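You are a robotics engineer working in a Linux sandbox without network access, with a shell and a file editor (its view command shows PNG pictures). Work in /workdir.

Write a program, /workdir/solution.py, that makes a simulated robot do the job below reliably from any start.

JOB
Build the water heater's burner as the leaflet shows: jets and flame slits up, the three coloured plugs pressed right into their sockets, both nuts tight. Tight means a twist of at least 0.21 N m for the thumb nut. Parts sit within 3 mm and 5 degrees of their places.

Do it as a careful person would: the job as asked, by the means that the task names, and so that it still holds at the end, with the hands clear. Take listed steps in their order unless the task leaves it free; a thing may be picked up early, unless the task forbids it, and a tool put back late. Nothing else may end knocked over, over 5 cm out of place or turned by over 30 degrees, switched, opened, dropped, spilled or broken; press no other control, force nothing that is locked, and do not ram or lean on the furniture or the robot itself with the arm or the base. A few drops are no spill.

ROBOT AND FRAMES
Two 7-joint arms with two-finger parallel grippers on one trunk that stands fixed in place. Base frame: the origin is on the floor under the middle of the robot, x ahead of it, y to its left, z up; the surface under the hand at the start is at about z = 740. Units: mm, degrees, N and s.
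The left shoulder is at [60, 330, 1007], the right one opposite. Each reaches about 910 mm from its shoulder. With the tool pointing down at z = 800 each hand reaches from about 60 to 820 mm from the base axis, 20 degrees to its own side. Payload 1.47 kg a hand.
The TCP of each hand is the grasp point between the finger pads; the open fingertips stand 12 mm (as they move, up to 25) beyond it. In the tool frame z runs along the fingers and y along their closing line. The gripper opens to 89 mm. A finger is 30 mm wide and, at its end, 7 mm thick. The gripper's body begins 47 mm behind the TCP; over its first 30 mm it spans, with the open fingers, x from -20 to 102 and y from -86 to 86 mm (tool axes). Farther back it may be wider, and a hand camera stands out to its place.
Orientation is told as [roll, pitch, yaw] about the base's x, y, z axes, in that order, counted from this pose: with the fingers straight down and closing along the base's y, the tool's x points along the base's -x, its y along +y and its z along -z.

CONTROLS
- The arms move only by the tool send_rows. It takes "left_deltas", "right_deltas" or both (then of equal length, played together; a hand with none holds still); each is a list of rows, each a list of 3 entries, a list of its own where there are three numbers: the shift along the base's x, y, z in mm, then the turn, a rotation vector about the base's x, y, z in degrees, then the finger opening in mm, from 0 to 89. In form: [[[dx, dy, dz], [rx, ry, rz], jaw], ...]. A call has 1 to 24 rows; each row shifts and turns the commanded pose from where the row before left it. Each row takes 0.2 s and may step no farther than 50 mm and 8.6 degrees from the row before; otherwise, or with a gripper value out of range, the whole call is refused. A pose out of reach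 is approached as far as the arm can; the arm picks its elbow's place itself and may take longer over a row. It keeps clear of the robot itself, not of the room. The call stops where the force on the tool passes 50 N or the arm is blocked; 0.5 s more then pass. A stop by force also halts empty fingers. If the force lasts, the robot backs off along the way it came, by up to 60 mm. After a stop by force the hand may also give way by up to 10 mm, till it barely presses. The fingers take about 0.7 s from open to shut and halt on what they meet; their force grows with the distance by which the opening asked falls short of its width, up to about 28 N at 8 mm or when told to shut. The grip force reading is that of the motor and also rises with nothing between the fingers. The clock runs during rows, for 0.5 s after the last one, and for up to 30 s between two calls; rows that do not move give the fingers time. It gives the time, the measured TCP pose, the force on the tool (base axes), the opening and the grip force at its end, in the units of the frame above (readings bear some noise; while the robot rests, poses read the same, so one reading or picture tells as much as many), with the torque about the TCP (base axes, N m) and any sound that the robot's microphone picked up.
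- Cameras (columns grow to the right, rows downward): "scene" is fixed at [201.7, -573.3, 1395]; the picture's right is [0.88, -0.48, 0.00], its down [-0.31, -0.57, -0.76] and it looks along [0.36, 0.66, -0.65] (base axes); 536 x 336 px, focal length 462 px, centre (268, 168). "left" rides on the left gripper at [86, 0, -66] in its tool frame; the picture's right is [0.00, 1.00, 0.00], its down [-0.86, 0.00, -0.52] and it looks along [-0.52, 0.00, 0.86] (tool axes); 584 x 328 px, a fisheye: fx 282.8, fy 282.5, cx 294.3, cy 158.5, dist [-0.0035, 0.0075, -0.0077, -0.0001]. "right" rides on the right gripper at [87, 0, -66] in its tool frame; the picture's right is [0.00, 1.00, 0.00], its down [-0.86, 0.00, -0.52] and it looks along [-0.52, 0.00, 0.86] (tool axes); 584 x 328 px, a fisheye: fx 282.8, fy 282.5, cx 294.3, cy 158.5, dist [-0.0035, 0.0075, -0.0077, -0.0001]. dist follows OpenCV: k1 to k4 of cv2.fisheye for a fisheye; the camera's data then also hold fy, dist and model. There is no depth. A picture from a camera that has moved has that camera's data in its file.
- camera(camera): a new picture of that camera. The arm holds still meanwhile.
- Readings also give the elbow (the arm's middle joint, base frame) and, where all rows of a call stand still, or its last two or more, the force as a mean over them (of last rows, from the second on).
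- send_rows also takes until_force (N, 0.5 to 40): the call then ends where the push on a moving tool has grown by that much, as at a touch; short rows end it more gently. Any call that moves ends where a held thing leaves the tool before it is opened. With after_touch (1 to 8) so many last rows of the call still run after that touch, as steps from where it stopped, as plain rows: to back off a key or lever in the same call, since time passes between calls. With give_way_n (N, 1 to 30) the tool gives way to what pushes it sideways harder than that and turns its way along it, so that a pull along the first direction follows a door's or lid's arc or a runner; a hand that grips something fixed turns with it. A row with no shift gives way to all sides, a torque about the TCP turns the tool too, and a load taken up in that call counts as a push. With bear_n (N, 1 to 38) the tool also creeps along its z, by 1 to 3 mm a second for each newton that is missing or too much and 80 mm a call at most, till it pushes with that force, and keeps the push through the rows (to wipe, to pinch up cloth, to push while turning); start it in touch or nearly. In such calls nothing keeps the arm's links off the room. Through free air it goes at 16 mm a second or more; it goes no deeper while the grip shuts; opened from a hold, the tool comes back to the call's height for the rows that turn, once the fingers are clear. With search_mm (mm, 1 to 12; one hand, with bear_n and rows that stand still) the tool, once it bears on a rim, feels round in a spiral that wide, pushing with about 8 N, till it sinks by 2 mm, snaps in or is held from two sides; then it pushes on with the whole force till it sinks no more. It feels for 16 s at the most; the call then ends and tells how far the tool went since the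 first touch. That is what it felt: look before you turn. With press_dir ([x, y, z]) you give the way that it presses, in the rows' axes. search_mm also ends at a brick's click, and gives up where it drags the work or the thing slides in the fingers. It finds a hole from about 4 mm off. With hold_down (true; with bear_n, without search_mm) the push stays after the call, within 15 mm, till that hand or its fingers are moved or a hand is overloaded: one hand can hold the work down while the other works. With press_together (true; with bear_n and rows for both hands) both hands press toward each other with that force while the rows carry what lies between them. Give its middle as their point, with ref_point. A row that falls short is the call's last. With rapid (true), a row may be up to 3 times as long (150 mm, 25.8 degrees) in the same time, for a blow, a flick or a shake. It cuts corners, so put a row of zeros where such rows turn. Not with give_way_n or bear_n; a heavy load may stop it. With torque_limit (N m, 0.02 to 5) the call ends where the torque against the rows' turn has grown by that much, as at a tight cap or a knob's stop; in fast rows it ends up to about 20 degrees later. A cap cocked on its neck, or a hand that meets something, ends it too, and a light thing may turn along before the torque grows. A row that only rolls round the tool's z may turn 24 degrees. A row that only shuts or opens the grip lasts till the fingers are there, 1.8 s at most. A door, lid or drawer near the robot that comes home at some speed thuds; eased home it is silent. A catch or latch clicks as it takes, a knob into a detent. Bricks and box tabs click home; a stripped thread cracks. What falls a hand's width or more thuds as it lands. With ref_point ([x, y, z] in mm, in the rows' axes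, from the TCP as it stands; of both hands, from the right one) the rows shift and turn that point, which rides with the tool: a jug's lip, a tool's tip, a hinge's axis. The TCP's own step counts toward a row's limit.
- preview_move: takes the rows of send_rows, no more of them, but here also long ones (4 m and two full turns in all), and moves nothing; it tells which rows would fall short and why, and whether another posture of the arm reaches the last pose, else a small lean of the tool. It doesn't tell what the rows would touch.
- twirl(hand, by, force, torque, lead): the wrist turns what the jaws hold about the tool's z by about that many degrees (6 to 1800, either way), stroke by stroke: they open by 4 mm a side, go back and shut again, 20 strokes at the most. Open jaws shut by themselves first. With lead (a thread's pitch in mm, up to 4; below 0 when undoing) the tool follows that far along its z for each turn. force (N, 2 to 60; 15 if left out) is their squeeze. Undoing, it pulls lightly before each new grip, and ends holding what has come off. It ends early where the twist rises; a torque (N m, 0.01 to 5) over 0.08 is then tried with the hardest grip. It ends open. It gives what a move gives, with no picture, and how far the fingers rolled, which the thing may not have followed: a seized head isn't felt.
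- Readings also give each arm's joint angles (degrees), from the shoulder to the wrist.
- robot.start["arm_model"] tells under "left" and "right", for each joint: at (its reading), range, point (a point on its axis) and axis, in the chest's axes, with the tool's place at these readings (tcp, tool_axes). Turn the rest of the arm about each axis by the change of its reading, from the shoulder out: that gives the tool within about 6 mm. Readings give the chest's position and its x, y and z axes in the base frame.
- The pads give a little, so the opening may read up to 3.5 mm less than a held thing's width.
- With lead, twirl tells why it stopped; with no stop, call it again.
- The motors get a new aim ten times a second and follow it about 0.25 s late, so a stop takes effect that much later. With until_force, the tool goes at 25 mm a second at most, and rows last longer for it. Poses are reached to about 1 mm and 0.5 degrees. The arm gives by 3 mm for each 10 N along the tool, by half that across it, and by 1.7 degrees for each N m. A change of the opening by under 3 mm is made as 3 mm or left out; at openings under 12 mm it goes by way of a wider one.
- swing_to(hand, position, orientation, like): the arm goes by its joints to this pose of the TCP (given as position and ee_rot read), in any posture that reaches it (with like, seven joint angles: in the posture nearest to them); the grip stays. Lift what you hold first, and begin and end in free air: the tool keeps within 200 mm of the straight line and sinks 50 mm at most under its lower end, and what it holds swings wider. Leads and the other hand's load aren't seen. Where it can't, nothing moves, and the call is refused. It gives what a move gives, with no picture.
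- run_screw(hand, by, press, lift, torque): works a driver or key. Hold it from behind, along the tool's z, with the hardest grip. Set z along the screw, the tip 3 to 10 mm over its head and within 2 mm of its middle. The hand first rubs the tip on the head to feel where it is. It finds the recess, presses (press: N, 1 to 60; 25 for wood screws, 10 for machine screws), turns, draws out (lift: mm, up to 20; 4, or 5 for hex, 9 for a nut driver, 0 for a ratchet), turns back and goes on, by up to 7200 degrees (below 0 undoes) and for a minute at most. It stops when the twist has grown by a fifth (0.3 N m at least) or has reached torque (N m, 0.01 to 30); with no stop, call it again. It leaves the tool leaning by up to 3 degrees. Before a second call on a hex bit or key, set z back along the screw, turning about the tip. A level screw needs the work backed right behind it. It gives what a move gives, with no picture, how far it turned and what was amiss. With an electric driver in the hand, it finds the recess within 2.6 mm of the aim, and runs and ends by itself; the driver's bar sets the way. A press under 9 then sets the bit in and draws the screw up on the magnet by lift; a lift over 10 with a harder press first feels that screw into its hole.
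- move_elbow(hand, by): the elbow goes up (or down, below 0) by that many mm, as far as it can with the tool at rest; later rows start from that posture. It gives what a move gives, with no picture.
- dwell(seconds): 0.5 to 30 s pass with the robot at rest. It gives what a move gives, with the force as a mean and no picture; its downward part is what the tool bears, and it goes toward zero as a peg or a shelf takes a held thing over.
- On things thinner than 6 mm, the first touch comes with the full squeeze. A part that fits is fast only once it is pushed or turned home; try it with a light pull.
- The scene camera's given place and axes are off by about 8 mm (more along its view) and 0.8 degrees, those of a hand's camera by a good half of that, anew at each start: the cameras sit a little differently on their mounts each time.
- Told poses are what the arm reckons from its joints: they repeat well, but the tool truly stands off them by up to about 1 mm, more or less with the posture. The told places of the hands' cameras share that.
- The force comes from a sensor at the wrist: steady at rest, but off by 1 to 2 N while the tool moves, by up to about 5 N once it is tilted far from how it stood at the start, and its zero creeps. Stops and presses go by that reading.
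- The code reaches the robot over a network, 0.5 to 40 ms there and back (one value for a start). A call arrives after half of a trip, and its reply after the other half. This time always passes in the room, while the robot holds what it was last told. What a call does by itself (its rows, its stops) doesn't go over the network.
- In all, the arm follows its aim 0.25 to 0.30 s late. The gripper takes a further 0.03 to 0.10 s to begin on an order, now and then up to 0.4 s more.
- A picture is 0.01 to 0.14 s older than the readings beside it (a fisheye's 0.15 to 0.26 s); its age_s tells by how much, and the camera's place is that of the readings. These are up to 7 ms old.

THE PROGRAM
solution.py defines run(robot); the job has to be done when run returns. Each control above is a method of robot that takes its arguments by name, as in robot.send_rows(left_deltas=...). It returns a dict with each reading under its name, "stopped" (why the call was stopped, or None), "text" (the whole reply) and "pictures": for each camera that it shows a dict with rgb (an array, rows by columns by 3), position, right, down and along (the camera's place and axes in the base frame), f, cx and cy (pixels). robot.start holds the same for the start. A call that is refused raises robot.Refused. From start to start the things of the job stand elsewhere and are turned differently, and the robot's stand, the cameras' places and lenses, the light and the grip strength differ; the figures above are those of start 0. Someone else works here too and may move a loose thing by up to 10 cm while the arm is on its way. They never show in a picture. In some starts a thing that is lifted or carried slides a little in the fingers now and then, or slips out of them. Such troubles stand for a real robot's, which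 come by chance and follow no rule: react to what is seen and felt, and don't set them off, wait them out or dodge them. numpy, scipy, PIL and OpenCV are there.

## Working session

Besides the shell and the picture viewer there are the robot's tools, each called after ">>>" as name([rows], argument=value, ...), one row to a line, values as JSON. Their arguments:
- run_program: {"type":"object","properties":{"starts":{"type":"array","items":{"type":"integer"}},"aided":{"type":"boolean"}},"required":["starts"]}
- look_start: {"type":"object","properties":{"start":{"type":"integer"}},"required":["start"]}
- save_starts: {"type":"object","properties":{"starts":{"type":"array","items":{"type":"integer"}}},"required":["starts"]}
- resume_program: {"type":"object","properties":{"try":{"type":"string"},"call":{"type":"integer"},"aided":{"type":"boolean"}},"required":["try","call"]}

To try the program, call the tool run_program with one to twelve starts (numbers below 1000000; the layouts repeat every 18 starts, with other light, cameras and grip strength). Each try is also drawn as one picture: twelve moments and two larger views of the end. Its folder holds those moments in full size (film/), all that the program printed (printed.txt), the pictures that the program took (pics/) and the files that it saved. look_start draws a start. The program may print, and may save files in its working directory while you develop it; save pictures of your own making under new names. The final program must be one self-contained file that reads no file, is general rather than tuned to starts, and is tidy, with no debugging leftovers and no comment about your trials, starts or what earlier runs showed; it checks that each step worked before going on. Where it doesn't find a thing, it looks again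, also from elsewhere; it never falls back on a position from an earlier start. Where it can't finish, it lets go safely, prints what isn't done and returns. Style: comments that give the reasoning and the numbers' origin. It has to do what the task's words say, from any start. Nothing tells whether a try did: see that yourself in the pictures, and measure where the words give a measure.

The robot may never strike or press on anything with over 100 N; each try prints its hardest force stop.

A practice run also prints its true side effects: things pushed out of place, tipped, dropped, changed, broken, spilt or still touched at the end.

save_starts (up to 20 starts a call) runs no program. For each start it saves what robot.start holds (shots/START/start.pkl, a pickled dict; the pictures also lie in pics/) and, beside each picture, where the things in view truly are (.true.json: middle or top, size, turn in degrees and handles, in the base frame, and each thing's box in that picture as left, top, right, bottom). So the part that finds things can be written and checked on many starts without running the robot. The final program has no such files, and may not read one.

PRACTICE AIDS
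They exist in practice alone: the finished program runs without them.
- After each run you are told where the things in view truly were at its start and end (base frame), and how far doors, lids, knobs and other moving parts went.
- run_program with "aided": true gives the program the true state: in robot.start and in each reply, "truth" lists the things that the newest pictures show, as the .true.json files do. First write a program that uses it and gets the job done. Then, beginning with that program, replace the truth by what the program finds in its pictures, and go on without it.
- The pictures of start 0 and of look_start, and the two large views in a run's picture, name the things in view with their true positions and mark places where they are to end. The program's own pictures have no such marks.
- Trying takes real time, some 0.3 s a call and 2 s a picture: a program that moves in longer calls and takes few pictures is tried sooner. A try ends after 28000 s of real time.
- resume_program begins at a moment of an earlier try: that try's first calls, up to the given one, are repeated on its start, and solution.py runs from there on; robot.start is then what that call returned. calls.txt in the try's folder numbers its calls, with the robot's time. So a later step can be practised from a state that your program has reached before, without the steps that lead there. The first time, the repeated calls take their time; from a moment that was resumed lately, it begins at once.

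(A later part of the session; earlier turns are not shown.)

>>> run_program(starts=[3025,3026,3027,3028,3029,3030,3031,3032,3033,3034])

```text
start 3025: the program ran to its end; ended at 1377 s after 713 calls; force stops 0; side effects: none; picture: runs/051_start3025/film.png
truly, at the start (base frame, mm): burner frame middle [552.0, -51.0, 794.0], turned -109.0 degrees; jet manifold middle [743.0, -78.0, 753.0], turned 58.0 degrees; burner bar middle [540.0, 213.0, 775.0], turned -85.0 degrees; burner bar middle [543.0, 179.0, 775.0], turned -85.0 degrees; burner bar middle [546.0, 146.0, 775.0], turned -85.0 degrees; burner bar middle [633.0, -224.0, 775.0], turned -90.0 degrees; burner bar middle [633.0, -258.0, 775.0], turned -90.0 degrees; burner bar middle [633.0, -292.0, 775.0], turned -90.0 degrees; clamp strap middle [841.0, -50.0, 756.0], turned -90.0 degrees; thumb nut middle [657.0, 288.0, 747.0], turned 1.0 degrees; thumb nut middle [713.0, 58.0, 747.0], turned -78.0 degrees; pilot nozzle middle [823.0, -241.0, 747.0], turned 150.0 degrees; spark plug middle [713.0, -212.0, 747.0], turned 90.0 degrees; flame probe middle [514.0, -263.0, 747.0], turned 146.0 degrees; pepper pot middle [438.0, 315.0, 769.0], turned 90.0 degrees; slotted block middle [543.0, 179.0, 751.0], turned -85.0 degrees
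truly, at the end (base frame, mm): burner frame middle [552.0, -50.0, 794.0], turned -109.0 degrees; jet manifold middle [569.0, -57.0, 757.0], turned 71.0 degrees; burner bar middle [573.0, -42.0, 799.0], turned -109.0 degrees; burner bar middle [583.0, -14.0, 799.0], turned -109.0 degrees; burner bar middle [593.0, 14.0, 799.0], turned -109.0 degrees; burner bar middle [563.0, -70.0, 799.0], turned -109.0 degrees; burner bar middle [554.0, -99.0, 799.0], turned -109.0 degrees; burner bar middle [543.0, -127.0, 799.0], turned -109.0 degrees; clamp strap middle [568.0, -57.0, 832.0], turned -109.0 degrees; thumb nut middle [531.0, -163.0, 843.0], turned 139.0 degrees; thumb nut middle [606.0, 50.0, 843.0], turned -170.0 degrees; pilot nozzle middle [494.0, -30.0, 807.0], turned 128.0 degrees; spark plug middle [507.0, 8.0, 807.0], turned 114.0 degrees; flame probe middle [481.0, -68.0, 807.0], turned -127.0 degrees; cruet stand middle [498.0, 475.0, 756.0], turned -90.0 degrees; pepper pot middle [438.0, 315.0, 769.0], turned 90.0 degrees
red plug: the fingers did not close on the part
The burner is built.

start 3026: the program ran to its end; ended at 1478 s after 758 calls; force stops 0; side effects: none; picture: runs/051_start3026/film.png
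truly, at the start (base frame, mm): burner frame middle [485.0, -97.0, 794.0], turned -173.0 degrees; jet manifold middle [669.0, -28.0, 753.0], turned -101.0 degrees; burner bar middle [506.0, 125.0, 775.0], turned -86.0 degrees; burner bar middle [508.0, 91.0, 775.0], turned -86.0 degrees; burner bar middle [510.0, 57.0, 775.0], turned -86.0 degrees; burner bar middle [491.0, -244.0, 775.0], turned -69.0 degrees; burner bar middle [503.0, -276.0, 775.0], turned -69.0 degrees; burner bar middle [515.0, -308.0, 775.0], turned -69.0 degrees; clamp strap middle [792.0, -39.0, 756.0], turned -86.0 degrees; thumb nut middle [619.0, 119.0, 747.0], turned 140.0 degrees; thumb nut middle [608.0, 55.0, 747.0], turned -53.0 degrees; pilot nozzle middle [630.0, -321.0, 747.0], turned 72.0 degrees; spark plug middle [779.0, -276.0, 747.0], turned 175.0 degrees; flame probe middle [729.0, -169.0, 747.0], turned 118.0 degrees; slotted block middle [503.0, -276.0, 751.0], turned -69.0 degrees; slotted block middle [508.0, 91.0, 751.0], turned -86.0 degrees
truly, at the end (base frame, mm): burner frame middle [484.0, -97.0, 794.0], turned -173.0 degrees; jet manifold middle [486.0, -115.0, 757.0], turned -173.0 degrees; burner bar middle [501.0, -112.0, 799.0], turned -173.0 degrees; burner bar middle [531.0, -110.0, 799.0], turned -173.0 degrees; burner bar middle [560.0, -105.0, 799.0], turned -173.0 degrees; burner bar middle [471.0, -116.0, 799.0], turned -173.0 degrees; burner bar middle [441.0, -120.0, 799.0], turned -173.0 degrees; burner bar middle [412.0, -123.0, 799.0], turned -173.0 degrees; clamp strap middle [486.0, -114.0, 832.0], turned 7.0 degrees; thumb nut middle [374.0, -127.0, 843.0], turned 75.0 degrees; thumb nut middle [598.0, -101.0, 843.0], turned -109.0 degrees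; pilot nozzle middle [477.0, -36.0, 807.0], turned 131.0 degrees; spark plug middle [517.0, -31.0, 807.0], turned 60.0 degrees; flame probe middle [437.0, -40.0, 807.0], turned 108.0 degrees; cruet stand middle [448.0, 475.0, 756.0], turned -90.0 degrees; cruet handle middle [593.0, 475.0, 826.0], turned 90.0 degrees
thumb nut 1: the fingers did not close on the part
The burner is built.

start 3027: the program ran to its end; ended at 1399 s after 727 calls; force stops 0; side effects: none; picture: runs/051_start3027/film.png
truly, at the start (base frame, mm): burner frame middle [502.0, 25.0, 794.0], turned 8.0 degrees; jet manifold middle [730.0, 50.0, 753.0], turned -90.0 degrees; burner bar middle [536.0, 297.0, 775.0], turned -72.0 degrees; burner bar middle [546.0, 265.0, 775.0], turned -72.0 degrees; burner bar middle [556.0, 232.0, 775.0], turned -72.0 degrees; burner bar middle [528.0, -118.0, 775.0], turned -78.0 degrees; burner bar middle [535.0, -151.0, 775.0], turned -78.0 degrees; burner bar middle [542.0, -184.0, 775.0], turned -78.0 degrees; clamp strap middle [786.0, 58.0, 756.0], turned -95.0 degrees; thumb nut middle [795.0, 306.0, 747.0], turned -2.0 degrees; thumb nut middle [721.0, 206.0, 747.0], turned -66.0 degrees; pilot nozzle middle [685.0, -52.0, 747.0], turned 89.0 degrees; spark plug middle [644.0, -146.0, 747.0], turned -142.0 degrees; flame probe middle [683.0, 58.0, 747.0], turned 132.0 degrees; filter housing middle [553.0, -300.0, 793.0], turned 90.0 degrees; pepper pot middle [388.0, 415.0, 769.0], turned 90.0 degrees
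truly, at the end (base frame, mm): burner frame middle [502.0, 29.0, 794.0], turned 6.0 degrees; jet manifold middle [500.0, 46.0, 757.0], turned 6.0 degrees; burner bar middle [574.0, 54.0, 799.0], turned 6.0 degrees; burner bar middle [545.0, 51.0, 799.0], turned 6.0 degrees; burner bar middle [515.0, 48.0, 799.0], turned 6.0 degrees; burner bar middle [426.0, 39.0, 799.0], turned -174.0 degrees; burner bar middle [455.0, 41.0, 799.0], turned 6.0 degrees; burner bar middle [485.0, 44.0, 799.0], turned 6.0 degrees; clamp strap middle [500.0, 46.0, 832.0], turned -174.0 degrees; thumb nut middle [612.0, 58.0, 843.0], turned 157.0 degrees; thumb nut middle [388.0, 34.0, 843.0], turned 3.0 degrees; pilot nozzle middle [508.0, -32.0, 807.0], turned -117.0 degrees; spark plug middle [469.0, -37.0, 807.0], turned -136.0 degrees; flame probe middle [548.0, -28.0, 807.0], turned -86.0 degrees; pepper pot middle [388.0, 415.0, 769.0], turned 90.0 degrees; cruet stand middle [448.0, 575.0, 756.0], turned -90.0 degrees
The burner is built.

start 3028: the program ran to its end; ended at 1332 s after 688 calls; force stops 0; side effects: none; picture: runs/051_start3028/film.png
truly, at the start (base frame, mm): burner frame middle [517.0, -166.0, 794.0], turned 18.0 degrees; jet manifold middle [735.0, -141.0, 753.0], turned -94.0 degrees; burner bar middle [474.0, 86.0, 775.0], turned -115.0 degrees; burner bar middle [459.0, 55.0, 775.0], turned -115.0 degrees; burner bar middle [445.0, 24.0, 775.0], turned -115.0 degrees; burner bar middle [596.0, -372.0, 775.0], turned -90.0 degrees; burner bar middle [596.0, -406.0, 775.0], turned -90.0 degrees; burner bar middle [596.0, -440.0, 775.0], turned -90.0 degrees; clamp strap middle [807.0, -147.0, 756.0], turned -89.0 degrees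; thumb nut middle [615.0, 86.0, 747.0], turned 53.0 degrees; thumb nut middle [702.0, 27.0, 747.0], turned 86.0 degrees; pilot nozzle middle [769.0, -309.0, 747.0], turned -8.0 degrees; spark plug middle [857.0, -390.0, 747.0], turned 146.0 degrees; flame probe middle [761.0, -379.0, 747.0], turned 106.0 degrees; filter housing middle [553.0, -500.0, 793.0], turned 90.0 degrees; slotted block middle [459.0, 55.0, 751.0], turned -115.0 degrees
truly, at the end (base frame, mm): burner frame middle [515.0, -167.0, 794.0], turned 17.0 degrees; jet manifold middle [509.0, -150.0, 757.0], turned -163.0 degrees; burner bar middle [495.0, -155.0, 799.0], turned -163.0 degrees; burner bar middle [466.0, -164.0, 799.0], turned -162.0 degrees; burner bar middle [438.0, -172.0, 799.0], turned -163.0 degrees; burner bar middle [524.0, -145.0, 799.0], turned 17.0 degrees; burner bar middle [552.0, -137.0, 799.0], turned 17.0 degrees; burner bar middle [581.0, -128.0, 799.0], turned 17.0 degrees; clamp strap middle [508.0, -150.0, 832.0], turned -163.0 degrees; thumb nut middle [617.0, -116.0, 843.0], turned -79.0 degrees; thumb nut middle [401.0, -184.0, 843.0], turned -56.0 degrees; pilot nozzle middle [533.0, -225.0, 807.0], turned -71.0 degrees; spark plug middle [495.0, -237.0, 807.0], turned -16.0 degrees; flame probe middle [571.0, -213.0, 807.0], turned -40.0 degrees; filter housing middle [553.0, -500.0, 793.0], turned 90.0 degrees; cruet stand middle [448.0, 375.0, 756.0], turned -90.0 degrees
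The burner is built.

start 3029: the program ran to its end; ended at 1350 s after 683 calls; force stops 0; side effects: none; picture: runs/051_start3029/film.png
truly, at the start (base frame, mm): burner frame middle [428.0, -113.0, 794.0], turned 22.0 degrees; jet manifold middle [679.0, -95.0, 753.0], turned -91.0 degrees; burner bar middle [444.0, 151.0, 775.0], turned -117.0 degrees; burner bar middle [429.0, 120.0, 775.0], turned -117.0 degrees; burner bar middle [413.0, 90.0, 775.0], turned -117.0 degrees; burner bar middle [437.0, -272.0, 775.0], turned -87.0 degrees; burner bar middle [438.0, -306.0, 775.0], turned -87.0 degrees; burner bar middle [440.0, -340.0, 775.0], turned -87.0 degrees; clamp strap middle [731.0, -173.0, 756.0], turned -90.0 degrees; thumb nut middle [688.0, 155.0, 747.0], turned 124.0 degrees; thumb nut middle [577.0, 83.0, 747.0], turned 162.0 degrees; pilot nozzle middle [609.0, -92.0, 747.0], turned 77.0 degrees; spark plug middle [641.0, -220.0, 747.0], turned 11.0 degrees; flame probe middle [631.0, -24.0, 747.0], turned 104.0 degrees; slotted block middle [429.0, 120.0, 751.0], turned -117.0 degrees; vinegar bottle middle [448.0, 260.0, 793.0], turned -90.0 degrees
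truly, at the end (base frame, mm): burner frame middle [428.0, -113.0, 794.0], turned 22.0 degrees; jet manifold middle [421.0, -97.0, 757.0], turned 22.0 degrees; burner bar middle [407.0, -102.0, 799.0], turned -158.0 degrees; burner bar middle [379.0, -114.0, 799.0], turned -158.0 degrees; burner bar middle [352.0, -124.0, 799.0], turned -158.0 degrees; burner bar middle [435.0, -91.0, 799.0], turned -158.0 degrees; burner bar middle [462.0, -80.0, 799.0], turned 22.0 degrees; burner bar middle [490.0, -68.0, 799.0], turned -158.0 degrees; clamp strap middle [421.0, -97.0, 832.0], turned 22.0 degrees; thumb nut middle [526.0, -54.0, 843.0], turned 165.0 degrees; thumb nut middle [316.0, -139.0, 843.0], turned 152.0 degrees; pilot nozzle middle [451.0, -170.0, 807.0], turned 19.0 degrees; spark plug middle [414.0, -185.0, 807.0], turned -31.0 degrees; flame probe middle [488.0, -155.0, 807.0], turned -30.0 degrees; cruet handle middle [543.0, 425.0, 826.0], turned 90.0 degrees; filter housing middle [503.0, -450.0, 793.0], turned 90.0 degrees
The burner is built.

start 3030: the program ran to its end; ended at 1323 s after 692 calls; force stops 0; side effects: none; picture: runs/051_start3030/film.png
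truly, at the start (base frame, mm): burner frame middle [573.0, 56.0, 794.0], turned -89.0 degrees; jet manifold middle [686.0, 46.0, 753.0], turned -93.0 degrees; burner bar middle [521.0, 288.0, 775.0], turned -88.0 degrees; burner bar middle [523.0, 254.0, 775.0], turned -88.0 degrees; burner bar middle [524.0, 220.0, 775.0], turned -88.0 degrees; burner bar middle [481.0, -110.0, 775.0], turned -85.0 degrees; burner bar middle [484.0, -144.0, 775.0], turned -85.0 degrees; burner bar middle [487.0, -178.0, 775.0], turned -85.0 degrees; clamp strap middle [741.0, 105.0, 756.0], turned -88.0 degrees; thumb nut middle [709.0, 279.0, 747.0], turned -149.0 degrees; thumb nut middle [643.0, 263.0, 747.0], turned 37.0 degrees; pilot nozzle middle [797.0, -169.0, 747.0], turned 161.0 degrees; spark plug middle [716.0, -140.0, 747.0], turned -50.0 degrees; flame probe middle [596.0, -200.0, 747.0], turned -98.0 degrees; slotted block middle [484.0, -144.0, 751.0], turned -85.0 degrees; filter housing middle [503.0, -300.0, 793.0], turned 90.0 degrees
truly, at the end (base frame, mm): burner frame middle [571.0, 55.0, 794.0], turned -89.0 degrees; jet manifold middle [589.0, 56.0, 757.0], turned -89.0 degrees; burner bar middle [590.0, -19.0, 799.0], turned -88.0 degrees; burner bar middle [589.0, 11.0, 799.0], turned -88.0 degrees; burner bar middle [589.0, 41.0, 799.0], turned -89.0 degrees; burner bar middle [587.0, 131.0, 799.0], turned -89.0 degrees; burner bar middle [587.0, 101.0, 799.0], turned -89.0 degrees; burner bar middle [588.0, 71.0, 799.0], turned 91.0 degrees; clamp strap middle [588.0, 56.0, 832.0], turned 92.0 degrees; thumb nut middle [591.0, -57.0, 843.0], turned 175.0 degrees; thumb nut middle [586.0, 169.0, 843.0], turned 144.0 degrees; pilot nozzle middle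 [510.0, 54.0, 807.0], turned 154.0 degrees; spark plug middle [509.0, 94.0, 807.0], turned 146.0 degrees; flame probe middle [511.0, 14.0, 807.0], turned 178.0 degrees; pepper pot middle [338.0, 415.0, 769.0], turned 90.0 degrees; cruet handle middle [543.0, 575.0, 826.0], turned 90.0 degrees
jet manifold: the fingers met something on their way down
The burner is built.

start 3031: the program ran to its end; ended at 1350 s after 708 calls; force stops 0; side effects: none; picture: runs/051_start3031/film.png
truly, at the start (base frame, mm): burner frame middle [525.0, 51.0, 794.0], turned -85.0 degrees; jet manifold middle [657.0, 77.0, 753.0], turned -78.0 degrees; burner bar middle [521.0, 296.0, 775.0], turned -117.0 degrees; burner bar middle [506.0, 265.0, 775.0], turned -117.0 degrees; burner bar middle [490.0, 235.0, 775.0], turned -117.0 degrees; burner bar middle [480.0, -154.0, 775.0], turned -91.0 degrees; burner bar middle [479.0, -188.0, 775.0], turned -91.0 degrees; burner bar middle [479.0, -222.0, 775.0], turned -91.0 degrees; clamp strap middle [734.0, 54.0, 756.0], turned -89.0 degrees; thumb nut middle [730.0, 253.0, 747.0], turned 88.0 degrees; thumb nut middle [605.0, 255.0, 747.0], turned 87.0 degrees; pilot nozzle middle [731.0, -123.0, 747.0], turned -53.0 degrees; spark plug middle [748.0, -215.0, 747.0], turned -38.0 degrees; flame probe middle [625.0, -244.0, 747.0], turned 4.0 degrees; filter housing middle [503.0, -300.0, 793.0], turned 90.0 degrees; slotted block middle [479.0, -188.0, 751.0], turned -91.0 degrees
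truly, at the end (base frame, mm): burner frame middle [524.0, 51.0, 794.0], turned -85.0 degrees; jet manifold middle [542.0, 53.0, 757.0], turned 95.0 degrees; burner bar middle [549.0, -22.0, 799.0], turned -85.0 degrees; burner bar middle [545.0, 8.0, 799.0], turned -85.0 degrees; burner bar middle [543.0, 38.0, 799.0], turned -85.0 degrees; burner bar middle [535.0, 127.0, 799.0], turned -85.0 degrees; burner bar middle [537.0, 98.0, 799.0], turned -85.0 degrees; burner bar middle [540.0, 67.0, 799.0], turned -85.0 degrees; clamp strap middle [541.0, 53.0, 832.0], turned 95.0 degrees; thumb nut middle [532.0, 165.0, 843.0], turned 111.0 degrees; thumb nut middle [552.0, -60.0, 843.0], turned 62.0 degrees; pilot nozzle middle [463.0, 46.0, 807.0], turned -50.0 degrees; spark plug middle [459.0, 86.0, 807.0], turned 109.0 degrees; flame probe middle [466.0, 6.0, 807.0], turned 135.0 degrees; pepper pot middle [338.0, 415.0, 769.0], turned 90.0 degrees; cruet handle middle [543.0, 575.0, 826.0], turned 90.0 degrees
The burner is built.

start 3032: the program ran to its end; ended at 1288 s after 646 calls; force stops 0; side effects: none; picture: runs/051_start3032/film.png
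truly, at the start (base frame, mm): burner frame middle [469.0, -94.0, 794.0], turned -173.0 degrees; jet manifold middle [644.0, -32.0, 753.0], turned -87.0 degrees; burner bar middle [465.0, 229.0, 775.0], turned -84.0 degrees; burner bar middle [469.0, 196.0, 775.0], turned -84.0 degrees; burner bar middle [472.0, 162.0, 775.0], turned -84.0 degrees; burner bar middle [547.0, -259.0, 775.0], turned -92.0 degrees; burner bar middle [546.0, -293.0, 775.0], turned -92.0 degrees; burner bar middle [545.0, -327.0, 775.0], turned -92.0 degrees; clamp strap middle [734.0, -39.0, 756.0], turned -94.0 degrees; thumb nut middle [674.0, 182.0, 747.0], turned -30.0 degrees; thumb nut middle [589.0, 109.0, 747.0], turned 90.0 degrees; pilot nozzle middle [464.0, -232.0, 747.0], turned -79.0 degrees; spark plug middle [676.0, -187.0, 747.0], turned -73.0 degrees; flame probe middle [721.0, -264.0, 747.0], turned 149.0 degrees; slotted block middle [469.0, 196.0, 751.0], turned -84.0 degrees; vinegar bottle middle [448.0, 310.0, 793.0], turned -90.0 degrees
truly, at the end (base frame, mm): burner frame middle [468.0, -93.0, 794.0], turned -173.0 degrees; jet manifold middle [470.0, -111.0, 757.0], turned -173.0 degrees; burner bar middle [485.0, -109.0, 799.0], turned -173.0 degrees; burner bar middle [515.0, -106.0, 799.0], turned -173.0 degrees; burner bar middle [544.0, -102.0, 799.0], turned -173.0 degrees; burner bar middle [455.0, -113.0, 799.0], turned -173.0 degrees; burner bar middle [425.0, -117.0, 799.0], turned -173.0 degrees; burner bar middle [396.0, -120.0, 799.0], turned 7.0 degrees; clamp strap middle [470.0, -111.0, 832.0], turned 7.0 degrees; thumb nut middle [358.0, -125.0, 843.0], turned -89.0 degrees; thumb nut middle [582.0, -97.0, 843.0], turned -106.0 degrees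; pilot nozzle middle [461.0, -32.0, 807.0], turned 58.0 degrees; spark plug middle [500.0, -27.0, 807.0], turned 55.0 degrees; flame probe middle [421.0, -37.0, 807.0], turned 90.0 degrees; cruet handle middle [543.0, 475.0, 826.0], turned 90.0 degrees; cruet stand middle [398.0, 475.0, 756.0], turned -90.0 degrees
The burner is built.

start 3033: the program ran to its end; ended at 2203 s after 1192 calls; force stops 0; side effects: none; picture: runs/051_start3033/film.png
truly, at the start (base frame, mm): burner frame middle [605.0, -100.0, 794.0], turned -90.0 degrees; jet manifold middle [717.0, -104.0, 753.0], turned -91.0 degrees; burner bar middle [573.0, 171.0, 775.0], turned -116.0 degrees; burner bar middle [558.0, 141.0, 775.0], turned -116.0 degrees; burner bar middle [543.0, 111.0, 775.0], turned -116.0 degrees; burner bar middle [595.0, -318.0, 775.0], turned -97.0 degrees; burner bar middle [591.0, -351.0, 775.0], turned -97.0 degrees; burner bar middle [587.0, -385.0, 775.0], turned -97.0 degrees; clamp strap middle [782.0, -75.0, 756.0], turned -94.0 degrees; thumb nut middle [698.0, 120.0, 747.0], turned -55.0 degrees; thumb nut middle [664.0, 62.0, 747.0], turned -173.0 degrees; pilot nozzle middle [624.0, -257.0, 747.0], turned 175.0 degrees; spark plug middle [799.0, -251.0, 747.0], turned -55.0 degrees; flame probe middle [784.0, -354.0, 747.0], turned 177.0 degrees; pepper pot middle [388.0, 265.0, 769.0], turned 90.0 degrees; vinegar bottle middle [498.0, 260.0, 793.0], turned -90.0 degrees
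truly, at the end (base frame, mm): burner frame middle [604.0, -100.0, 794.0], turned -90.0 degrees; jet manifold middle [450.0, -93.0, 753.0], turned -90.0 degrees; burner bar middle [573.0, 171.0, 775.0], turned -116.0 degrees; burner bar middle [558.0, 141.0, 775.0], turned -116.0 degrees; burner bar middle [543.0, 111.0, 775.0], turned -116.0 degrees; burner bar middle [595.0, -318.0, 775.0], turned -97.0 degrees; burner bar middle [591.0, -351.0, 775.0], turned -97.0 degrees; burner bar middle [587.0, -385.0, 775.0], turned -97.0 degrees; clamp strap middle [782.0, -75.0, 756.0], turned -94.0 degrees; thumb nut middle [698.0, 120.0, 747.0], turned -55.0 degrees; thumb nut middle [664.0, 62.0, 747.0], turned -173.0 degrees; pilot nozzle middle [543.0, -100.0, 807.0], turned -117.0 degrees; spark plug middle [543.0, -60.0, 807.0], turned 112.0 degrees; flame probe middle [544.0, -140.0, 810.0], turned 41.0 degrees; cruet stand middle [448.0, 425.0, 756.0], turned -90.0 degrees; cruet handle middle [593.0, 425.0, 826.0], turned 90.0 degrees
red plug: the fingers did not close on the part
red plug: the plug did not snap home
red plug: the part is not to be seen
red plug: the part is not to be seen
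red plug: the part is not to be seen
red plug: the part is not to be seen
red plug: the part is not to be seen
red plug: the part is not to be seen
Stopped: the part is not to be seen.
Not done: jet manifold, red plug, bar 1, bar 2, bar 3, bar 4, bar 5, bar 6, clamp strap, thumb nut 1, thumb nut 2

start 3034: the program ran to its end; ended at 1403 s after 740 calls; force stops 0; side effects: none; picture: runs/051_start3034/film.png
truly, at the start (base frame, mm): burner frame middle [605.0, -50.0, 794.0], turned -90.0 degrees; jet manifold middle [744.0, -48.0, 753.0], turned -85.0 degrees; burner bar middle [540.0, 191.0, 775.0], turned -119.0 degrees; burner bar middle [523.0, 161.0, 775.0], turned -119.0 degrees; burner bar middle [507.0, 131.0, 775.0], turned -119.0 degrees; burner bar middle [573.0, -214.0, 775.0], turned -91.0 degrees; burner bar middle [573.0, -248.0, 775.0], turned -91.0 degrees; burner bar middle [572.0, -282.0, 775.0], turned -91.0 degrees; clamp strap middle [800.0, -26.0, 756.0], turned -91.0 degrees; thumb nut middle [755.0, 199.0, 747.0], turned 145.0 degrees; thumb nut middle [706.0, 126.0, 747.0], turned -127.0 degrees; pilot nozzle middle [485.0, -67.0, 747.0], turned 21.0 degrees; spark plug middle [662.0, -324.0, 747.0], turned -90.0 degrees; flame probe middle [610.0, -345.0, 747.0], turned 89.0 degrees; filter housing middle [553.0, -400.0, 793.0], turned 90.0 degrees; slotted block middle [523.0, 161.0, 751.0], turned -119.0 degrees
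truly, at the end (base frame, mm): burner frame middle [605.0, -50.0, 794.0], turned -90.0 degrees; jet manifold middle [623.0, -51.0, 757.0], turned -90.0 degrees; burner bar middle [622.0, -35.0, 799.0], turned -90.0 degrees; burner bar middle [623.0, -5.0, 799.0], turned -90.0 degrees; burner bar middle [623.0, 25.0, 799.0], turned -90.0 degrees; burner bar middle [622.0, -66.0, 799.0], turned -90.0 degrees; burner bar middle [622.0, -96.0, 799.0], turned -90.0 degrees; burner bar middle [622.0, -125.0, 799.0], turned -91.0 degrees; clamp strap middle [622.0, -49.0, 832.0], turned 89.0 degrees; thumb nut middle [622.0, -163.0, 843.0], turned 70.0 degrees; thumb nut middle [623.0, 63.0, 843.0], turned 162.0 degrees; pilot nozzle middle [544.0, -50.0, 807.0], turned 175.0 degrees; spark plug middle [544.0, -10.0, 807.0], turned -145.0 degrees; flame probe middle [543.0, -90.0, 807.0], turned 134.0 degrees; cruet stand middle [448.0, 475.0, 756.0], turned -90.0 degrees; cruet handle middle [593.0, 475.0, 826.0], turned 90.0 degrees
The burner is built.
```

```bash
cd /workdir; head -3 runs/051_start3033/calls.txt; grep -n "" runs/051_start3033/calls.txt | sed -n '250,480p' | grep -v camera | cut -c1-170 | awk 'NR%1==0' | tail -150; ls runs/051_start3033 runs/051_start3033/film; cat dev/gaps.py
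```

```text
1 0.8 s send_rows
2 6.2 s send_rows
3 8.4 s send_rows
312:312 518.0 s send_rows
313:313 518.8 s send_rows
315:315 520.4 s send_rows
316:316 521.2 s send_rows
318:318 522.8 s send_rows
319:319 523.6 s send_rows
321:321 525.2 s send_rows
322:322 526.0 s send_rows
324:324 527.6 s send_rows
325:325 528.3 s send_rows
327:327 530.0 s send_rows
328:328 530.7 s send_rows
330:330 532.5 s send_rows
331:331 533.3 s send_rows
333:333 534.9 s send_rows
334:334 535.6 s send_rows
336:336 537.3 s send_rows
337:337 538.0 s send_rows
339:339 542.4 s send_rows
340:340 576.2 s send_rows
341:341 577.0 s send_rows
343:343 579.8 s send_rows
344:344 581.4 s send_rows
346:346 582.9 s send_rows
347:347 585.5 s send_rows
348:348 586.8 s send_rows
349:349 589.6 s send_rows
350:350 590.4 s send_rows
352:352 591.6 s send_rows
353:353 596.0 s send_rows
354:354 596.7 s send_rows
356:356 598.0 s send_rows
357:357 601.0 s send_rows
358:358 602.7 s send_rows
359:359 603.9 s send_rows
360:360 605.3 s send_rows
361:361 606.8 s send_rows
362:362 613.3 s send_rows
363:363 617.3 s send_rows
364:364 621.3 s send_rows
365:365 625.3 s send_rows
366:366 626.1 s send_rows
368:368 627.3 s send_rows
369:369 628.1 s send_rows
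371:371 629.5 s send_rows
372:372 632.1 s send_rows
373:373 633.7 s send_rows
374:374 636.2 s send_rows
375:375 637.0 s send_rows
377:377 638.2 s send_rows
378:378 643.7 s send_rows
379:379 646.5 s send_rows
380:380 647.3 s send_rows
382:382 648.5 s send_rows
383:383 652.2 s send_rows
384:384 653.0 s send_rows
386:386 654.2 s send_rows
387:387 655.1 s send_rows
388:388 656.2 s send_rows
389:389 658.8 s send_rows
390:390 660.0 s send_rows
391:391 661.4 s send_rows
392:392 662.7 s send_rows
393:393 664.1 s send_rows
394:394 665.5 s send_rows
395:395 666.8 s send_rows
396:396 668.2 s send_rows
397:397 669.6 s send_rows
398:398 670.9 s send_rows
399:399 672.3 s send_rows
400:400 673.6 s send_rows
401:401 675.0 s send_rows
402:402 676.4 s send_rows
403:403 677.7 s send_rows
404:404 679.1 s send_rows
405:405 680.5 s send_rows
406:406 681.8 s send_rows
407:407 683.2 s send_rows
408:408 684.6 s send_rows
409:409 685.9 s send_rows
410:410 687.3 s send_rows
411:411 688.7 s send_rows
412:412 690.0 s send_rows
413:413 691.4 s send_rows
414:414 692.8 s send_rows
415:415 693.5 s send_rows
416:416 696.3 s send_rows
417:417 697.7 s send_rows
418:418 699.0 s send_rows
419:419 700.4 s send_rows
420:420 701.8 s send_rows
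421:421 703.1 s send_rows
422:422 704.5 s send_rows
423:423 705.9 s send_rows
424:424 707.2 s send_rows
425:425 708.6 s send_rows
426:426 709.9 s send_rows
427:427 711.3 s send_rows
428:428 712.7 s send_rows
429:429 714.0 s send_rows
430:430 715.4 s send_rows
431:431 716.8 s send_rows
432:432 718.1 s send_rows
433:433 719.5 s send_rows
434:434 720.9 s send_rows
435:435 722.2 s send_rows
436:436 723.6 s send_rows
437:437 725.0 s send_rows
438:438 726.3 s send_rows
439:439 727.1 s send_rows
440:440 729.9 s send_rows
441:441 731.2 s send_rows
442:442 732.6 s send_rows
443:443 734.0 s send_rows
444:444 735.3 s send_rows
445:445 736.7 s send_rows
446:446 738.1 s send_rows
447:447 739.4 s send_rows
448:448 740.8 s send_rows
449:449 742.2 s send_rows
450:450 743.5 s send_rows
451:451 744.9 s send_rows
452:452 746.3 s send_rows
453:453 747.6 s send_rows
454:454 749.0 s send_rows
455:455 750.4 s send_rows
456:456 751.7 s send_rows
457:457 753.1 s send_rows
458:458 754.5 s send_rows
459:459 755.8 s send_rows
460:460 757.2 s send_rows
461:461 758.6 s send_rows
462:462 759.9 s send_rows
463:463 761.3 s send_rows
464:464 762.7 s send_rows
465:465 763.4 s send_rows
466:466 766.0 s send_rows
467:467 767.4 s send_rows
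468:468 768.5 s send_rows
469:469 769.6 s send_rows
470:470 770.8 s send_rows
471:471 772.1 s send_rows
472:472 773.5 s send_rows
473:473 779.2 s send_rows
474:474 781.5 s send_rows
475:475 785.2 s swing_to
476:476 788.2 s send_rows
477:477 789.0 s send_rows
479:479 791.4 s send_rows
480:480 792.1 s send_rows
runs/051_start3033:
calls.txt
film
film.png
pics
printed.txt
solution.py

runs/051_start3033/film:
00_0s.png
01_53s.png
02_105s.png
03_209s.png
04_322s.png
05_499s.png
06_714s.png
07_930s.png
08_1178s.png
09_1480s.png
10_1826s.png
11_2203s.png
# long stretches of calls without a picture
import sys,glob,os,json,numpy as np
for run in sys.argv[1:]:
    L=[l.split() for l in open(run+'/calls.txt')]
    calls=[(int(l[0]),float(l[1])) for l in L if l[3]=='camera']
    pics=sorted((p for p in glob.glob(run+'/pics/*.json') if not os.path.basename(p).startswith('000')),key=lambda p:int(os.path.basename(p).split('_')[0]))
    z=[json.load(open(p))['position'] for p in pics]
    print(run)
    for i in range(1,len(calls)):
        far=abs(z[i][2]-1150)<3 and abs(z[i-1][2]-1150)>=3
        if calls[i][0]-calls[i-1][0]>32 or far: print('  ',calls[i-1],'->',calls[i],os.path.basename(pics[i-1])[:-5],np.round(z[i-1]),'SURVEY' if far else '')
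```

View /workdir/runs/051_start3033/film.png

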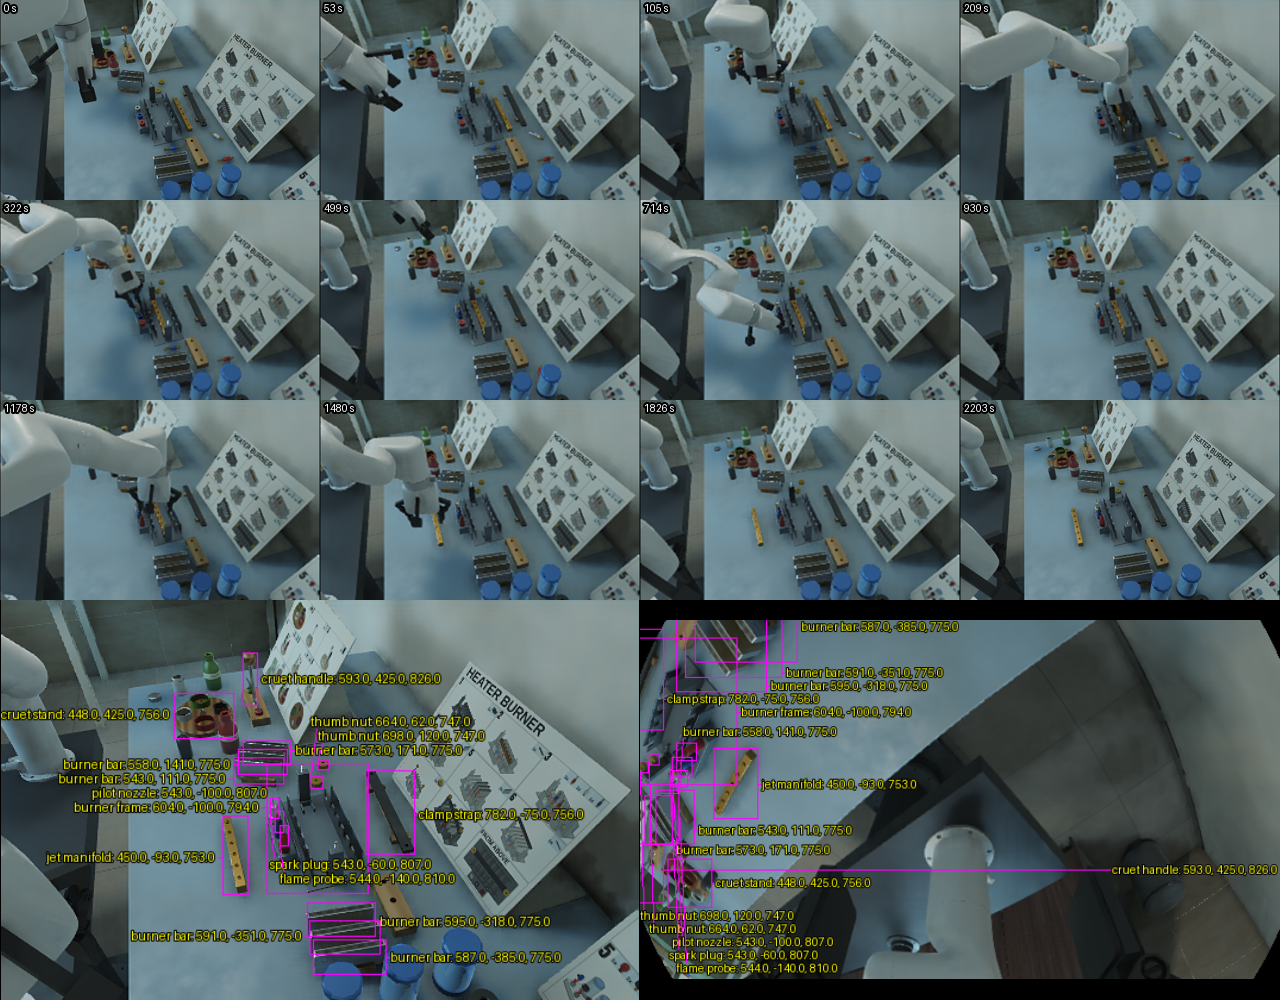

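```bash
cd /workdir; cat dev/mont.py; cat dev/picof.py; python3 dev/gaps.py runs/051_start3033; ls runs | grep -E "start(15|123|2031|3015)$"; grep camera runs/051_start3033/calls.txt | awk '{print NR, $1, $2}' | awk '$2>335 && $2<620' | tr '\n' ';'
```

```text
import sys
from PIL import Image, ImageDraw
out=sys.argv[1];cols=int(sys.argv[2]);sc=float(sys.argv[3]);fs=sys.argv[4:]
ims=[Image.open(f).convert('RGB') for f in fs]
w=int(max(i.size[0] for i in ims)*sc);h=int(max(i.size[1] for i in ims)*sc)
M=Image.new('RGB',(w*cols,h*((len(ims)+cols-1)//cols)))
for k,i in enumerate(ims):
    j=i.resize((int(i.size[0]*sc),int(i.size[1]*sc)),Image.LANCZOS)
    ImageDraw.Draw(j).text((3,3),'/'.join(fs[k].split('/')[-3:]).replace('pics/',''),fill=(255,255,0))
    M.paste(j,((k%cols)*w,(k//cols)*h))
M.save(out)
import sys,glob,os
run=sys.argv[1]
calls=[int(l.split()[0]) for l in open(run+'/calls.txt') if l.split()[3]=='camera']
pics=sorted((p for p in glob.glob(run+'/pics/*.png') if not os.path.basename(p).startswith('000')),key=lambda p:int(os.path.basename(p).split('_')[0]))
m=dict(zip(calls,pics))
print(' '.join(m[int(n)] for n in sys.argv[2:]))
runs/051_start3033
   (147, 260.4) -> (198, 345.4) 175_right [501.  66. 832.] 
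   (241, 414.9) -> (275, 471.5) 277_left [ 431. -164.  830.] 
   (278, 475.1) -> (286, 490.6) 317_right [ 857. -357.  899.] SURVEY
   (385, 653.0) -> (478, 789.0) 429_left [ 428. -204.  829.] SURVEY
   (587, 981.8) -> (593, 1024.0) 639_right [487. -21. 942.] SURVEY
   (723, 1289.1) -> (732, 1303.7) 779_right [450. -12. 911.] SURVEY
   (842, 1493.5) -> (848, 1535.8) 901_right [298. -75. 951.] SURVEY
   (958, 1732.5) -> (963, 1767.8) 1020_left [ 398.  489. 1020.] SURVEY
   (1074, 1968.6) -> (1079, 2003.7) 1138_left [ 392.  459. 1043.] SURVEY
012_start15
025_start15
028_start15
033_start15
035_start123
037_start2031
040_start2031
041_start2031
043_start3015
65 338 538.1;66 342 577.0;67 345 581.4;68 351 590.4;69 355 596.8;70 367 626.1;71 370 628.1;72 376 637.0;73 381 647.4;74 385 653.0;75 478 789.0;76 481 792.1;77 484 794.5;78 487 797.7;79 490 800.1;80 493 802.5;81 496 804.9;82 499 807.4;83 502 811.4;84 506 819.9;85 509 822.3;86 512 824.7;87 515 828.7;88 518 831.3;89 521 833.7;90 524 836.3;91 527 840.2;92 530 842.8;93 534 882.5;94 537 886.5;95 540 890.5;96 543 894.5;97 549 914.1;98 552 918.1;99 555 922.1;100 558 926.2;101 563 938.5;102 566 942.7;103 569 946.9;104 572 950.9;105 578 969.7;106 581 973.8;107 584 977.8;108 587 981.8;109 593 1024.0;110 596 1026.5;111 599 1029.0;112 602 1031.5;113 605 1034.1;114 608 1036.5;115 611 1040.4;116 614 1042.9;117 617 1046.8;
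```

```bash
cd /workdir; cat src/d_lost.py; sed -n 1,125p src/d_find.py
```

```text
# ---------------------------------------------------------------------------------------------
# Finding a part that has fallen: it may lie any way up, aslant, and on top of other things.
# ---------------------------------------------------------------------------------------------


def standing(shape, turned):
    """The rest in which a shape that is turned so stands with its middle over its spot."""
    rest = turned @ shift(*-shape.middle)
    return shift(z=-shape.foot(rest)) @ rest


def fallen(kind, shape, paint, *ways):
    """A kind with more rests than its usual ones; each is given by a turn and its outline's height."""
    rests = kind.rests + [(standing(shape, turned), level) for turned, level in ways]
    return Kind(kind.name, shape, rests, paint, (0, 360))


ON_SIDE, ON_END, ON_HEAD = turn(0, 90), turn(1, 90), turn(0, 180)
FALLEN = {MANIFOLDS: fallen(MANIFOLDS, MANIFOLD, {"brass": dots((-90, 0, 9), (90, 0, 9), 40)}, (ON_SIDE, 15)),
          BARS: fallen(BARS, BEADED_BAR, {"steel": box(range(-45, 46, 10), (-3, 3), (12, 27, 42))}, (ON_SIDE, 12)),
          STRAPS: fallen(STRAPS, STRAP, {"dark": dots((-105, 0, 4), (105, 0, 4), 40)}, (ON_SIDE, 22)),
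          NUTS: fallen(NUTS, NUT, {"brass": circle(0, 0, 9, 9)}, (ON_HEAD, 10), (ON_END, 20)),
          **{kind: fallen(kind, kind.shape, {key: kind.paint[key] for key in (colour, "brass")})
             for colour, kind in PLUG_KINDS.items()}}
# Ways to set a fit off anew, about the part's middle: small and large nudges, tilts, and rolls about its length.
JOLTS = [jolt for nudges in (2 * qmc.Halton(6, scramble=False).random(37)[1:] - 1).reshape(3, 12, 6) for jolt in (
    *(nudge(six * (9, 9, 9, 22, 22, 22) / (1 + 2 * (n % 2))) for n, six in enumerate(nudges)),
    *turn(1, [-35, 35]), *turn(0, [90, 270, 180]))]


def unexplained(view, known):
    """A copy of a view that is blind to the edges of the known things."""
    drawn = np.zeros(view.free.shape, np.uint8)
    for thing in known:
        index = thing.shape.shown(apply(inv(thing.pose), view.pose[:3, 3]))
        half = thing.shape.tangents[index] * thing.shape.lengths[index, None] / 2
        ends = view.project(apply(thing.pose, thing.shape.points[index, None] + [[-1], [1]] * half[:, None]))
        cv2.polylines(drawn, ends.round().astype(np.int32), False, 1, 2)
    view = copy.copy(view)
    view.free = view.free & (drawn == 0)
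    return view


def beside(pose, things):
    """The things that could hide or bear a part at a pose."""
    return [t for t in things if t.shape.outside(apply(inv(t.pose), pose[None, :3, 3])).min() < 130]


def perch(kind, pose, known):
    """How far a part is from lying on something: by how much it floats, or is sunk into things.
    A part that is back on its stand hides it, so the stand's height counts as a floor too."""
    shape = kind.shape

    def height(points):
        return min([points[:, 2].min() - TABLE] + [t.shape.outside(apply(inv(t.pose), points)).min() for t in known])

    pierced = min([0] + [shape.outside(apply(inv(pose) @ t.pose, t.shape.points)).min() for t in known])
    core = min(height(apply(pose, (shape.points + 2 * shape.middle) / 3)), 0)
    off_floors = [abs(shape.foot(pose) - shape.foot(rest) - TABLE) for rest, _ in kind.rests]
    return abs(min(height(apply(pose, shape.points)), *off_floors)) - pierced - 4 * core


def belief_in(kind, pose, views, known):
    """Fits a fallen part freely; returns its pose and how well that accounts for the pictures."""
    if kind is FALLEN[BARS] and pose[2, 2] > 0.9:  # an upright bar is known by its top; its sides mirror other things
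        kind = BARS
    middle = shift(*apply(pose, kind.shape.middle))
    pose, match = fit(kind.shape, pose, views, (4, 4, 4, 6, 6, 6), middle, known, (4, 2.5, 1.5, 1))
    if pose[2, 2] < -0.7 and kind.shape is not NUT:  # only a nut comes to rest on its head
        return pose, 0.0
    if abs(pose[2, :3]).max() < 0.998 and kind.name not in SOCKETS:  # flat, within 3.6 degrees, is likelier than aslant
        match *= 0.8
    return pose, match * np.sqrt(colour_match(kind, pose, views)) / (1 + (perch(kind, pose, known) / 9) ** 2)


def jolted(kind, pose, views, known, jolts=JOLTS):
    """The best of many fits, each of which starts a little off the best so far."""
    best, middle = belief_in(kind, pose, views, known), shift(*kind.shape.middle)
    for jolt in jolts:
        best = best_of([best, belief_in(kind, best[0] @ middle @ jolt @ inv(middle), views, known)])
    return best


def near_edge(views):
    """The x at which the table begins."""
    share = plan_view(views, TABLE, ["table"], TOP)[..., 2].mean(1)
    return TOP[0, 0] + CELL * np.argmax(share > share.max() / 2)


def likely_falls(kind, views, known, lost, guesses):
    """A few poses in which a part may lie that was lost at a point, the likeliest first. It is sought on
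    the whole table, and near that point also at each height up to the strap's."""
    top = np.maximum(TOP, [near_edge(views) + 20, -np.inf])  # the table's edge itself looks like a part's
    area = np.clip(lost[:2] + [[-220], [220]], *top)
    blind = {view: unexplained(view, known) for view in views}
    spots = [spot for (rest, level), raised in itertools.product(kind.rests, range(0, 100, 9))
             for spot in likely_spots(kind, shift(z=raised) @ rest, level + raised, blind.values(),
                                      area if raised else top, 12)
             if perch(kind, spot[1], beside(spot[1], known)) < 14]
    poses = guesses + [pose for _, pose in sorted(spots, key=lambda spot: -spot[0])[:50]]
    for jolts, count in (([], 10), (JOLTS[:17], 4)):
        fits = [jolted(kind, pose, [blind[view] for view in nearest(views, pose, 6)], beside(pose, known), jolts)
                for pose in poses]
        poses = []
        for pose, _ in sorted(fits, key=lambda seen: -seen[1] / (1 + (norm(seen[0][:2, 3] - lost[:2]) / 300) ** 2)):
            if len(poses) < count and all(norm(apply(pose - other, kind.shape.middle)) > 10 for other in poses):
                poses.append(pose)
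    return poses


def settled(kind, pose, held):
    """A pose put in terms of the rest that it is nearest to, and right into that rest if it is within the error
    of a fit. Round parts look alike at any turn about their axis, the others at a half turn. A plug that
    stands in its socket is given the turn in which it was last `held`."""
    if kind.name in SOCKETS and pose[2, 2] > 0.9:
        return pose @ turn(2, heading(held[:, 0]) - heading(pose[:, 0]))
    spins = turn(2, np.arange(0, 360, 5 if kind.shape is NUT or kind.name in SOCKETS else 180))
    choices = []
    for spun, (rest, _) in itertools.product(pose @ spins, kind.rests):
        flat = turn(2, heading((spun @ inv(rest))[:, 0])) @ rest
        flat = shift(*(apply(pose, kind.shape.middle) - apply(flat, kind.shape.middle))[:2], TABLE) @ flat
        choices.append((norm(apply(spun - flat, kind.shape.corners)).max(), -spun[2, :3] @ rest[2, :3], spun, flat))
    off, _, _, flat = min(choices, key=lambda choice: choice[0])
    return flat if off < 3.5 else min(choices, key=lambda choice: choice[1])[2]


# ---------------------------------------------------------------------------------------------
# Finding things: outlines and colours are matched in a plan view, then checked in the pictures.
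# ---------------------------------------------------------------------------------------------

# Middle and spread of each colour's tint (see View.tint), measured on the parts.
COLOURS = {"brass": ((0.35, -0.8, -0.2), (0.2, 0.25, 0.8)), "red": ((1.0, -0.13, -0.4), (0.3, 0.2, 0.6)),
           "blue": ((-0.27, 0.47, -0.4), (0.2, 0.17, 0.5)), "white": ((0.14, -0.1, 0.3), (0.09, 0.08, 0.3)),
           "dark": ((0.11, -0.05, -0.85), (0.1, 0.1, 0.4)), "table": ((0, 0, 0), (0.08, 0.06, 0.7)),
           "steel": ((0.16, -0.11, -0.4), (0.08, 0.06, 0.9)), "wood": ((0.33, -0.41, -0.1), (0.1, 0.12, 0.5)),
           "sky": ((-0.45, 0.38, -0.35), (0.2, 0.15, 0.5))}


def likeness(tint, colour):
    middle, spread = COLOURS[colour]
    return np.exp(-0.5 * np.sum(((tint - middle) / spread) ** 2, -1))


class Kind:
    """A sort of thing. `rests` are the ways it can lie, each a pose over its spot on the table and the height
    of the outline that it shows from above; it is laid down in the first. `paint` gives points of known colour;
    `yaws` is the range of turns in which it looks different."""

    def __init__(self, name, shape, rests, paint, yaws=(0, 180)):
        self.name, self.shape, self.rests, self.paint, self.yaws = name, shape, rests, paint, yaws


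def dots(a, b, count=9):
    return np.linspace(a, b, count)


def plug_kind(colour):
    paint = {colour: dots((0, 0, 4), (0, 0, 18)), "brass": dots((0, 0, -12), (0, 0, -4)),
             "table": box((0,), (-10, 10), (-14, -8, 30, 36, 42))}
    # It lies on its body, or tipped by 13 degrees over the body's shoulder, on the end of its tip.
    rests = [(shift(5.5) @ turn(1, 90 + tip) @ shift(-BODY, 0, -20.5), BODY + tip / 10) for tip in (0, 13)]
    return Kind(colour, PLUGS[colour], rests, paint, (0, 360))


LEAFLETS = Kind("leaflet", BOARD, [(shift(), 1)], {
    "white": dots((-205, 4, 6), (205, 4, 6), 40),
    "table": np.r_[dots((-200, -8, 0), (200, -8, 0)), box((-228, -218, 218, 228), (0, 4), (0,))]}, (-105, -75))
FRAMES = Kind("frame", FRAME, [(shift(), 49)], {
    colour: circle(x, SOCKET_Y, SOCKET_TOP, 8, 8) for colour, (x, _) in SOCKETS.items()}, (0, 360))
MANIFOLDS = Kind("manifold", MANIFOLD, [(shift(), 18)], {"brass": dots((-90, 0, 18), (90, 0, 18), 40)})
BARS = Kind("bar", BAR, [(shift(), 55), (shift(z=8), 63)], {"steel": box(range(-50, 51, 5), (-4, 4), (55,))})
STRAPS = Kind("strap", STRAP, [(shift(), 9), (shift(z=12), 21)], {"dark": dots((-105, 0, 9), (105, 0, 9), 40)})
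NUTS = Kind("nut", NUT, [(shift(), 14)], {"brass": circle(0, 0, 14, 9)}, (0, 1))
BLOCKS = Kind("block", Shape([box((-58, 58), (-20, 20), (0, 23))]), [(shift(), 23)],
              {"wood": box(range(-50, 51, 10), (-14, 14), (23,))})
RACKS = Kind("rack", Shape([box((-48, 48), (-40, 40), (0, 8))] + [box(xs, (-40, 40), (8, 22)) for xs in (
    (-48, -41), (-27, -7), (7, 27), (41, 48))]), [(shift(), 22)], {"wood": box((-17, 17), range(-35, 36, 7), (22,))})
RESTS = Kind("rest", Shape([box((-72, 72), (-8, 8), (0, 3))] + [box(xs, (-20, 20), (0, 12)) for xs in (
    (-72, -88), (72, 88))]), [(shift(), 7)],
    {"wood": np.r_[dots((-65, 0, 3), (65, 0, 3)), box((-80, 80), (-15, 0, 15), (12,))]})
HOUSINGS = Kind("housing", Shape([rod(0, 0, 0, 106, 29)]), [(shift(), 106)], {"sky": circle(0, 0, 106, 22)}, (0, 1))
PLUG_KINDS = {colour: plug_kind(colour) for colour in SOCKETS}
LONG = (MANIFOLDS, BARS, STRAPS)

CELL = 2.0  # of a plan view; a pixel covers 1.5 mm from the survey's height
TOP = np.array([[210, -620], [960, 620]])  # the stretch of table that the hands reach, from its near edge


def plan_view(views, height, colours, area):
    """What the views agree on at one height: layers of edge direction and of each colour."""
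    grid = np.stack(np.meshgrid(*map(np.arange, *area, (CELL, CELL)), [height], indexing="ij"), -1)[:, :, 0]
    layers = np.zeros(grid.shape[:2] + (2 + len(colours),), np.float32)
    total = np.full(grid.shape[:2], 0.02, np.float32)
    for view in views:
        eye = view.pose[:3, 3]
        reach = (eye[2] - height) * 1.3
        patch = tuple(slice(*np.clip((eye[i] + np.array([-reach, reach]) - area[0][i]) // CELL, 0, None).astype(int))
                      for i in (0, 1))
        if min(grid[patch].shape) < 3:
            continue
        pixels = view.project(grid[patch])
        # Steep views count most: they look past the neighbours.
        weight = view.covers(pixels) * np.exp(-3 * (norm(grid[patch][..., :2] - eye[:2]) / reach) ** 2)
        tone = sample(view.tone, pixels)
        gx, gy = np.gradient(tone, axis=(0, 1))
        xx, yy, xy = np.sum(gx * gx, -1), np.sum(gy * gy, -1), np.sum(gx * gy, -1)
        tint = view.tint(255 * tone ** 2)
        strength = xx + yy + Edges.STEP ** 2
        layers[patch] += weight[..., None] * np.dstack(
            [(xx - yy) / strength, 2 * xy / strength] + [likeness(tint, colour) for colour in colours])
        total[patch] += weight
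    return layers / total[..., None]


def likely_spots(kind, rest, level, views, area, count):
    """The best places of a thing in the plan view, as (score, pose)."""
    radius = norm(apply(rest, kind.shape.corners)[:, :2]).max()
    coarse = 1 if radius < 70 else 2  # big things need less detail
    layers = plan_view(views, TABLE + level, list(kind.paint), area)
    layers = cv2.blur(layers, (2 * coarse - 1,) * 2)[::coarse, ::coarse]
    cell, half = CELL * coarse, int(radius / CELL / coarse) + 2
    index = kind.shape.shown(apply(inv(rest), [0, 0, 5000]))
    index = index[abs(apply(rest, kind.shape.points[index])[:, 2] - level) < 8]
    best = np.full(layers.shape[:2], -1, np.float32)
    yaws = np.zeros_like(best)
    for yaw in np.arange(*kind.yaws, min(np.degrees(1.5 * cell / radius), 10)):
        pose = turn(2, yaw) @ rest
        tx, ty = (kind.shape.tangents[index] @ pose[:2, :3].T).T
        share = kind.shape.lengths[index] / np.sum(kind.shape.lengths[index] * (tx ** 2 + ty ** 2))
        marks = [(kind.shape.points[index], share * value) for value in (ty ** 2 - tx ** 2, -2 * tx * ty)]
        marks += [(points, 0.7 / len(points) / len(kind.paint)) for points in kind.paint.values()]
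        score = 0
        for layer, (points, value) in enumerate(marks):
            kernel = np.zeros((2 * half + 1,) * 2, np.float32)
            np.add.at(kernel, tuple((apply(pose, points)[:, :2] / cell + half).round().astype(int).T), value)
            score = score + cv2.filter2D(layers[..., layer], -1, kernel, borderType=cv2.BORDER_CONSTANT)
        yaws[score > best], best = yaw, np.maximum(best, score)
    peaks = np.argwhere(best == cv2.dilate(best, np.ones((9, 9), np.uint8)))
    peaks = peaks[np.argsort(-best[tuple(peaks.T)])[:count]]
    return [(best[i, j], shift(*(area[0] + cell * np.array([i, j])), TABLE) @ turn(2, yaws[i, j]) @ rest)
            for i, j in peaks]


def nearest(views, pose, count):
    return sorted(views, key=lambda view: norm(view.pose[:3, 3] - pose[:3, 3])
                  + 1000 * ~view.covers(view.project(pose[:3, 3])))[:count]


class Thing:
```

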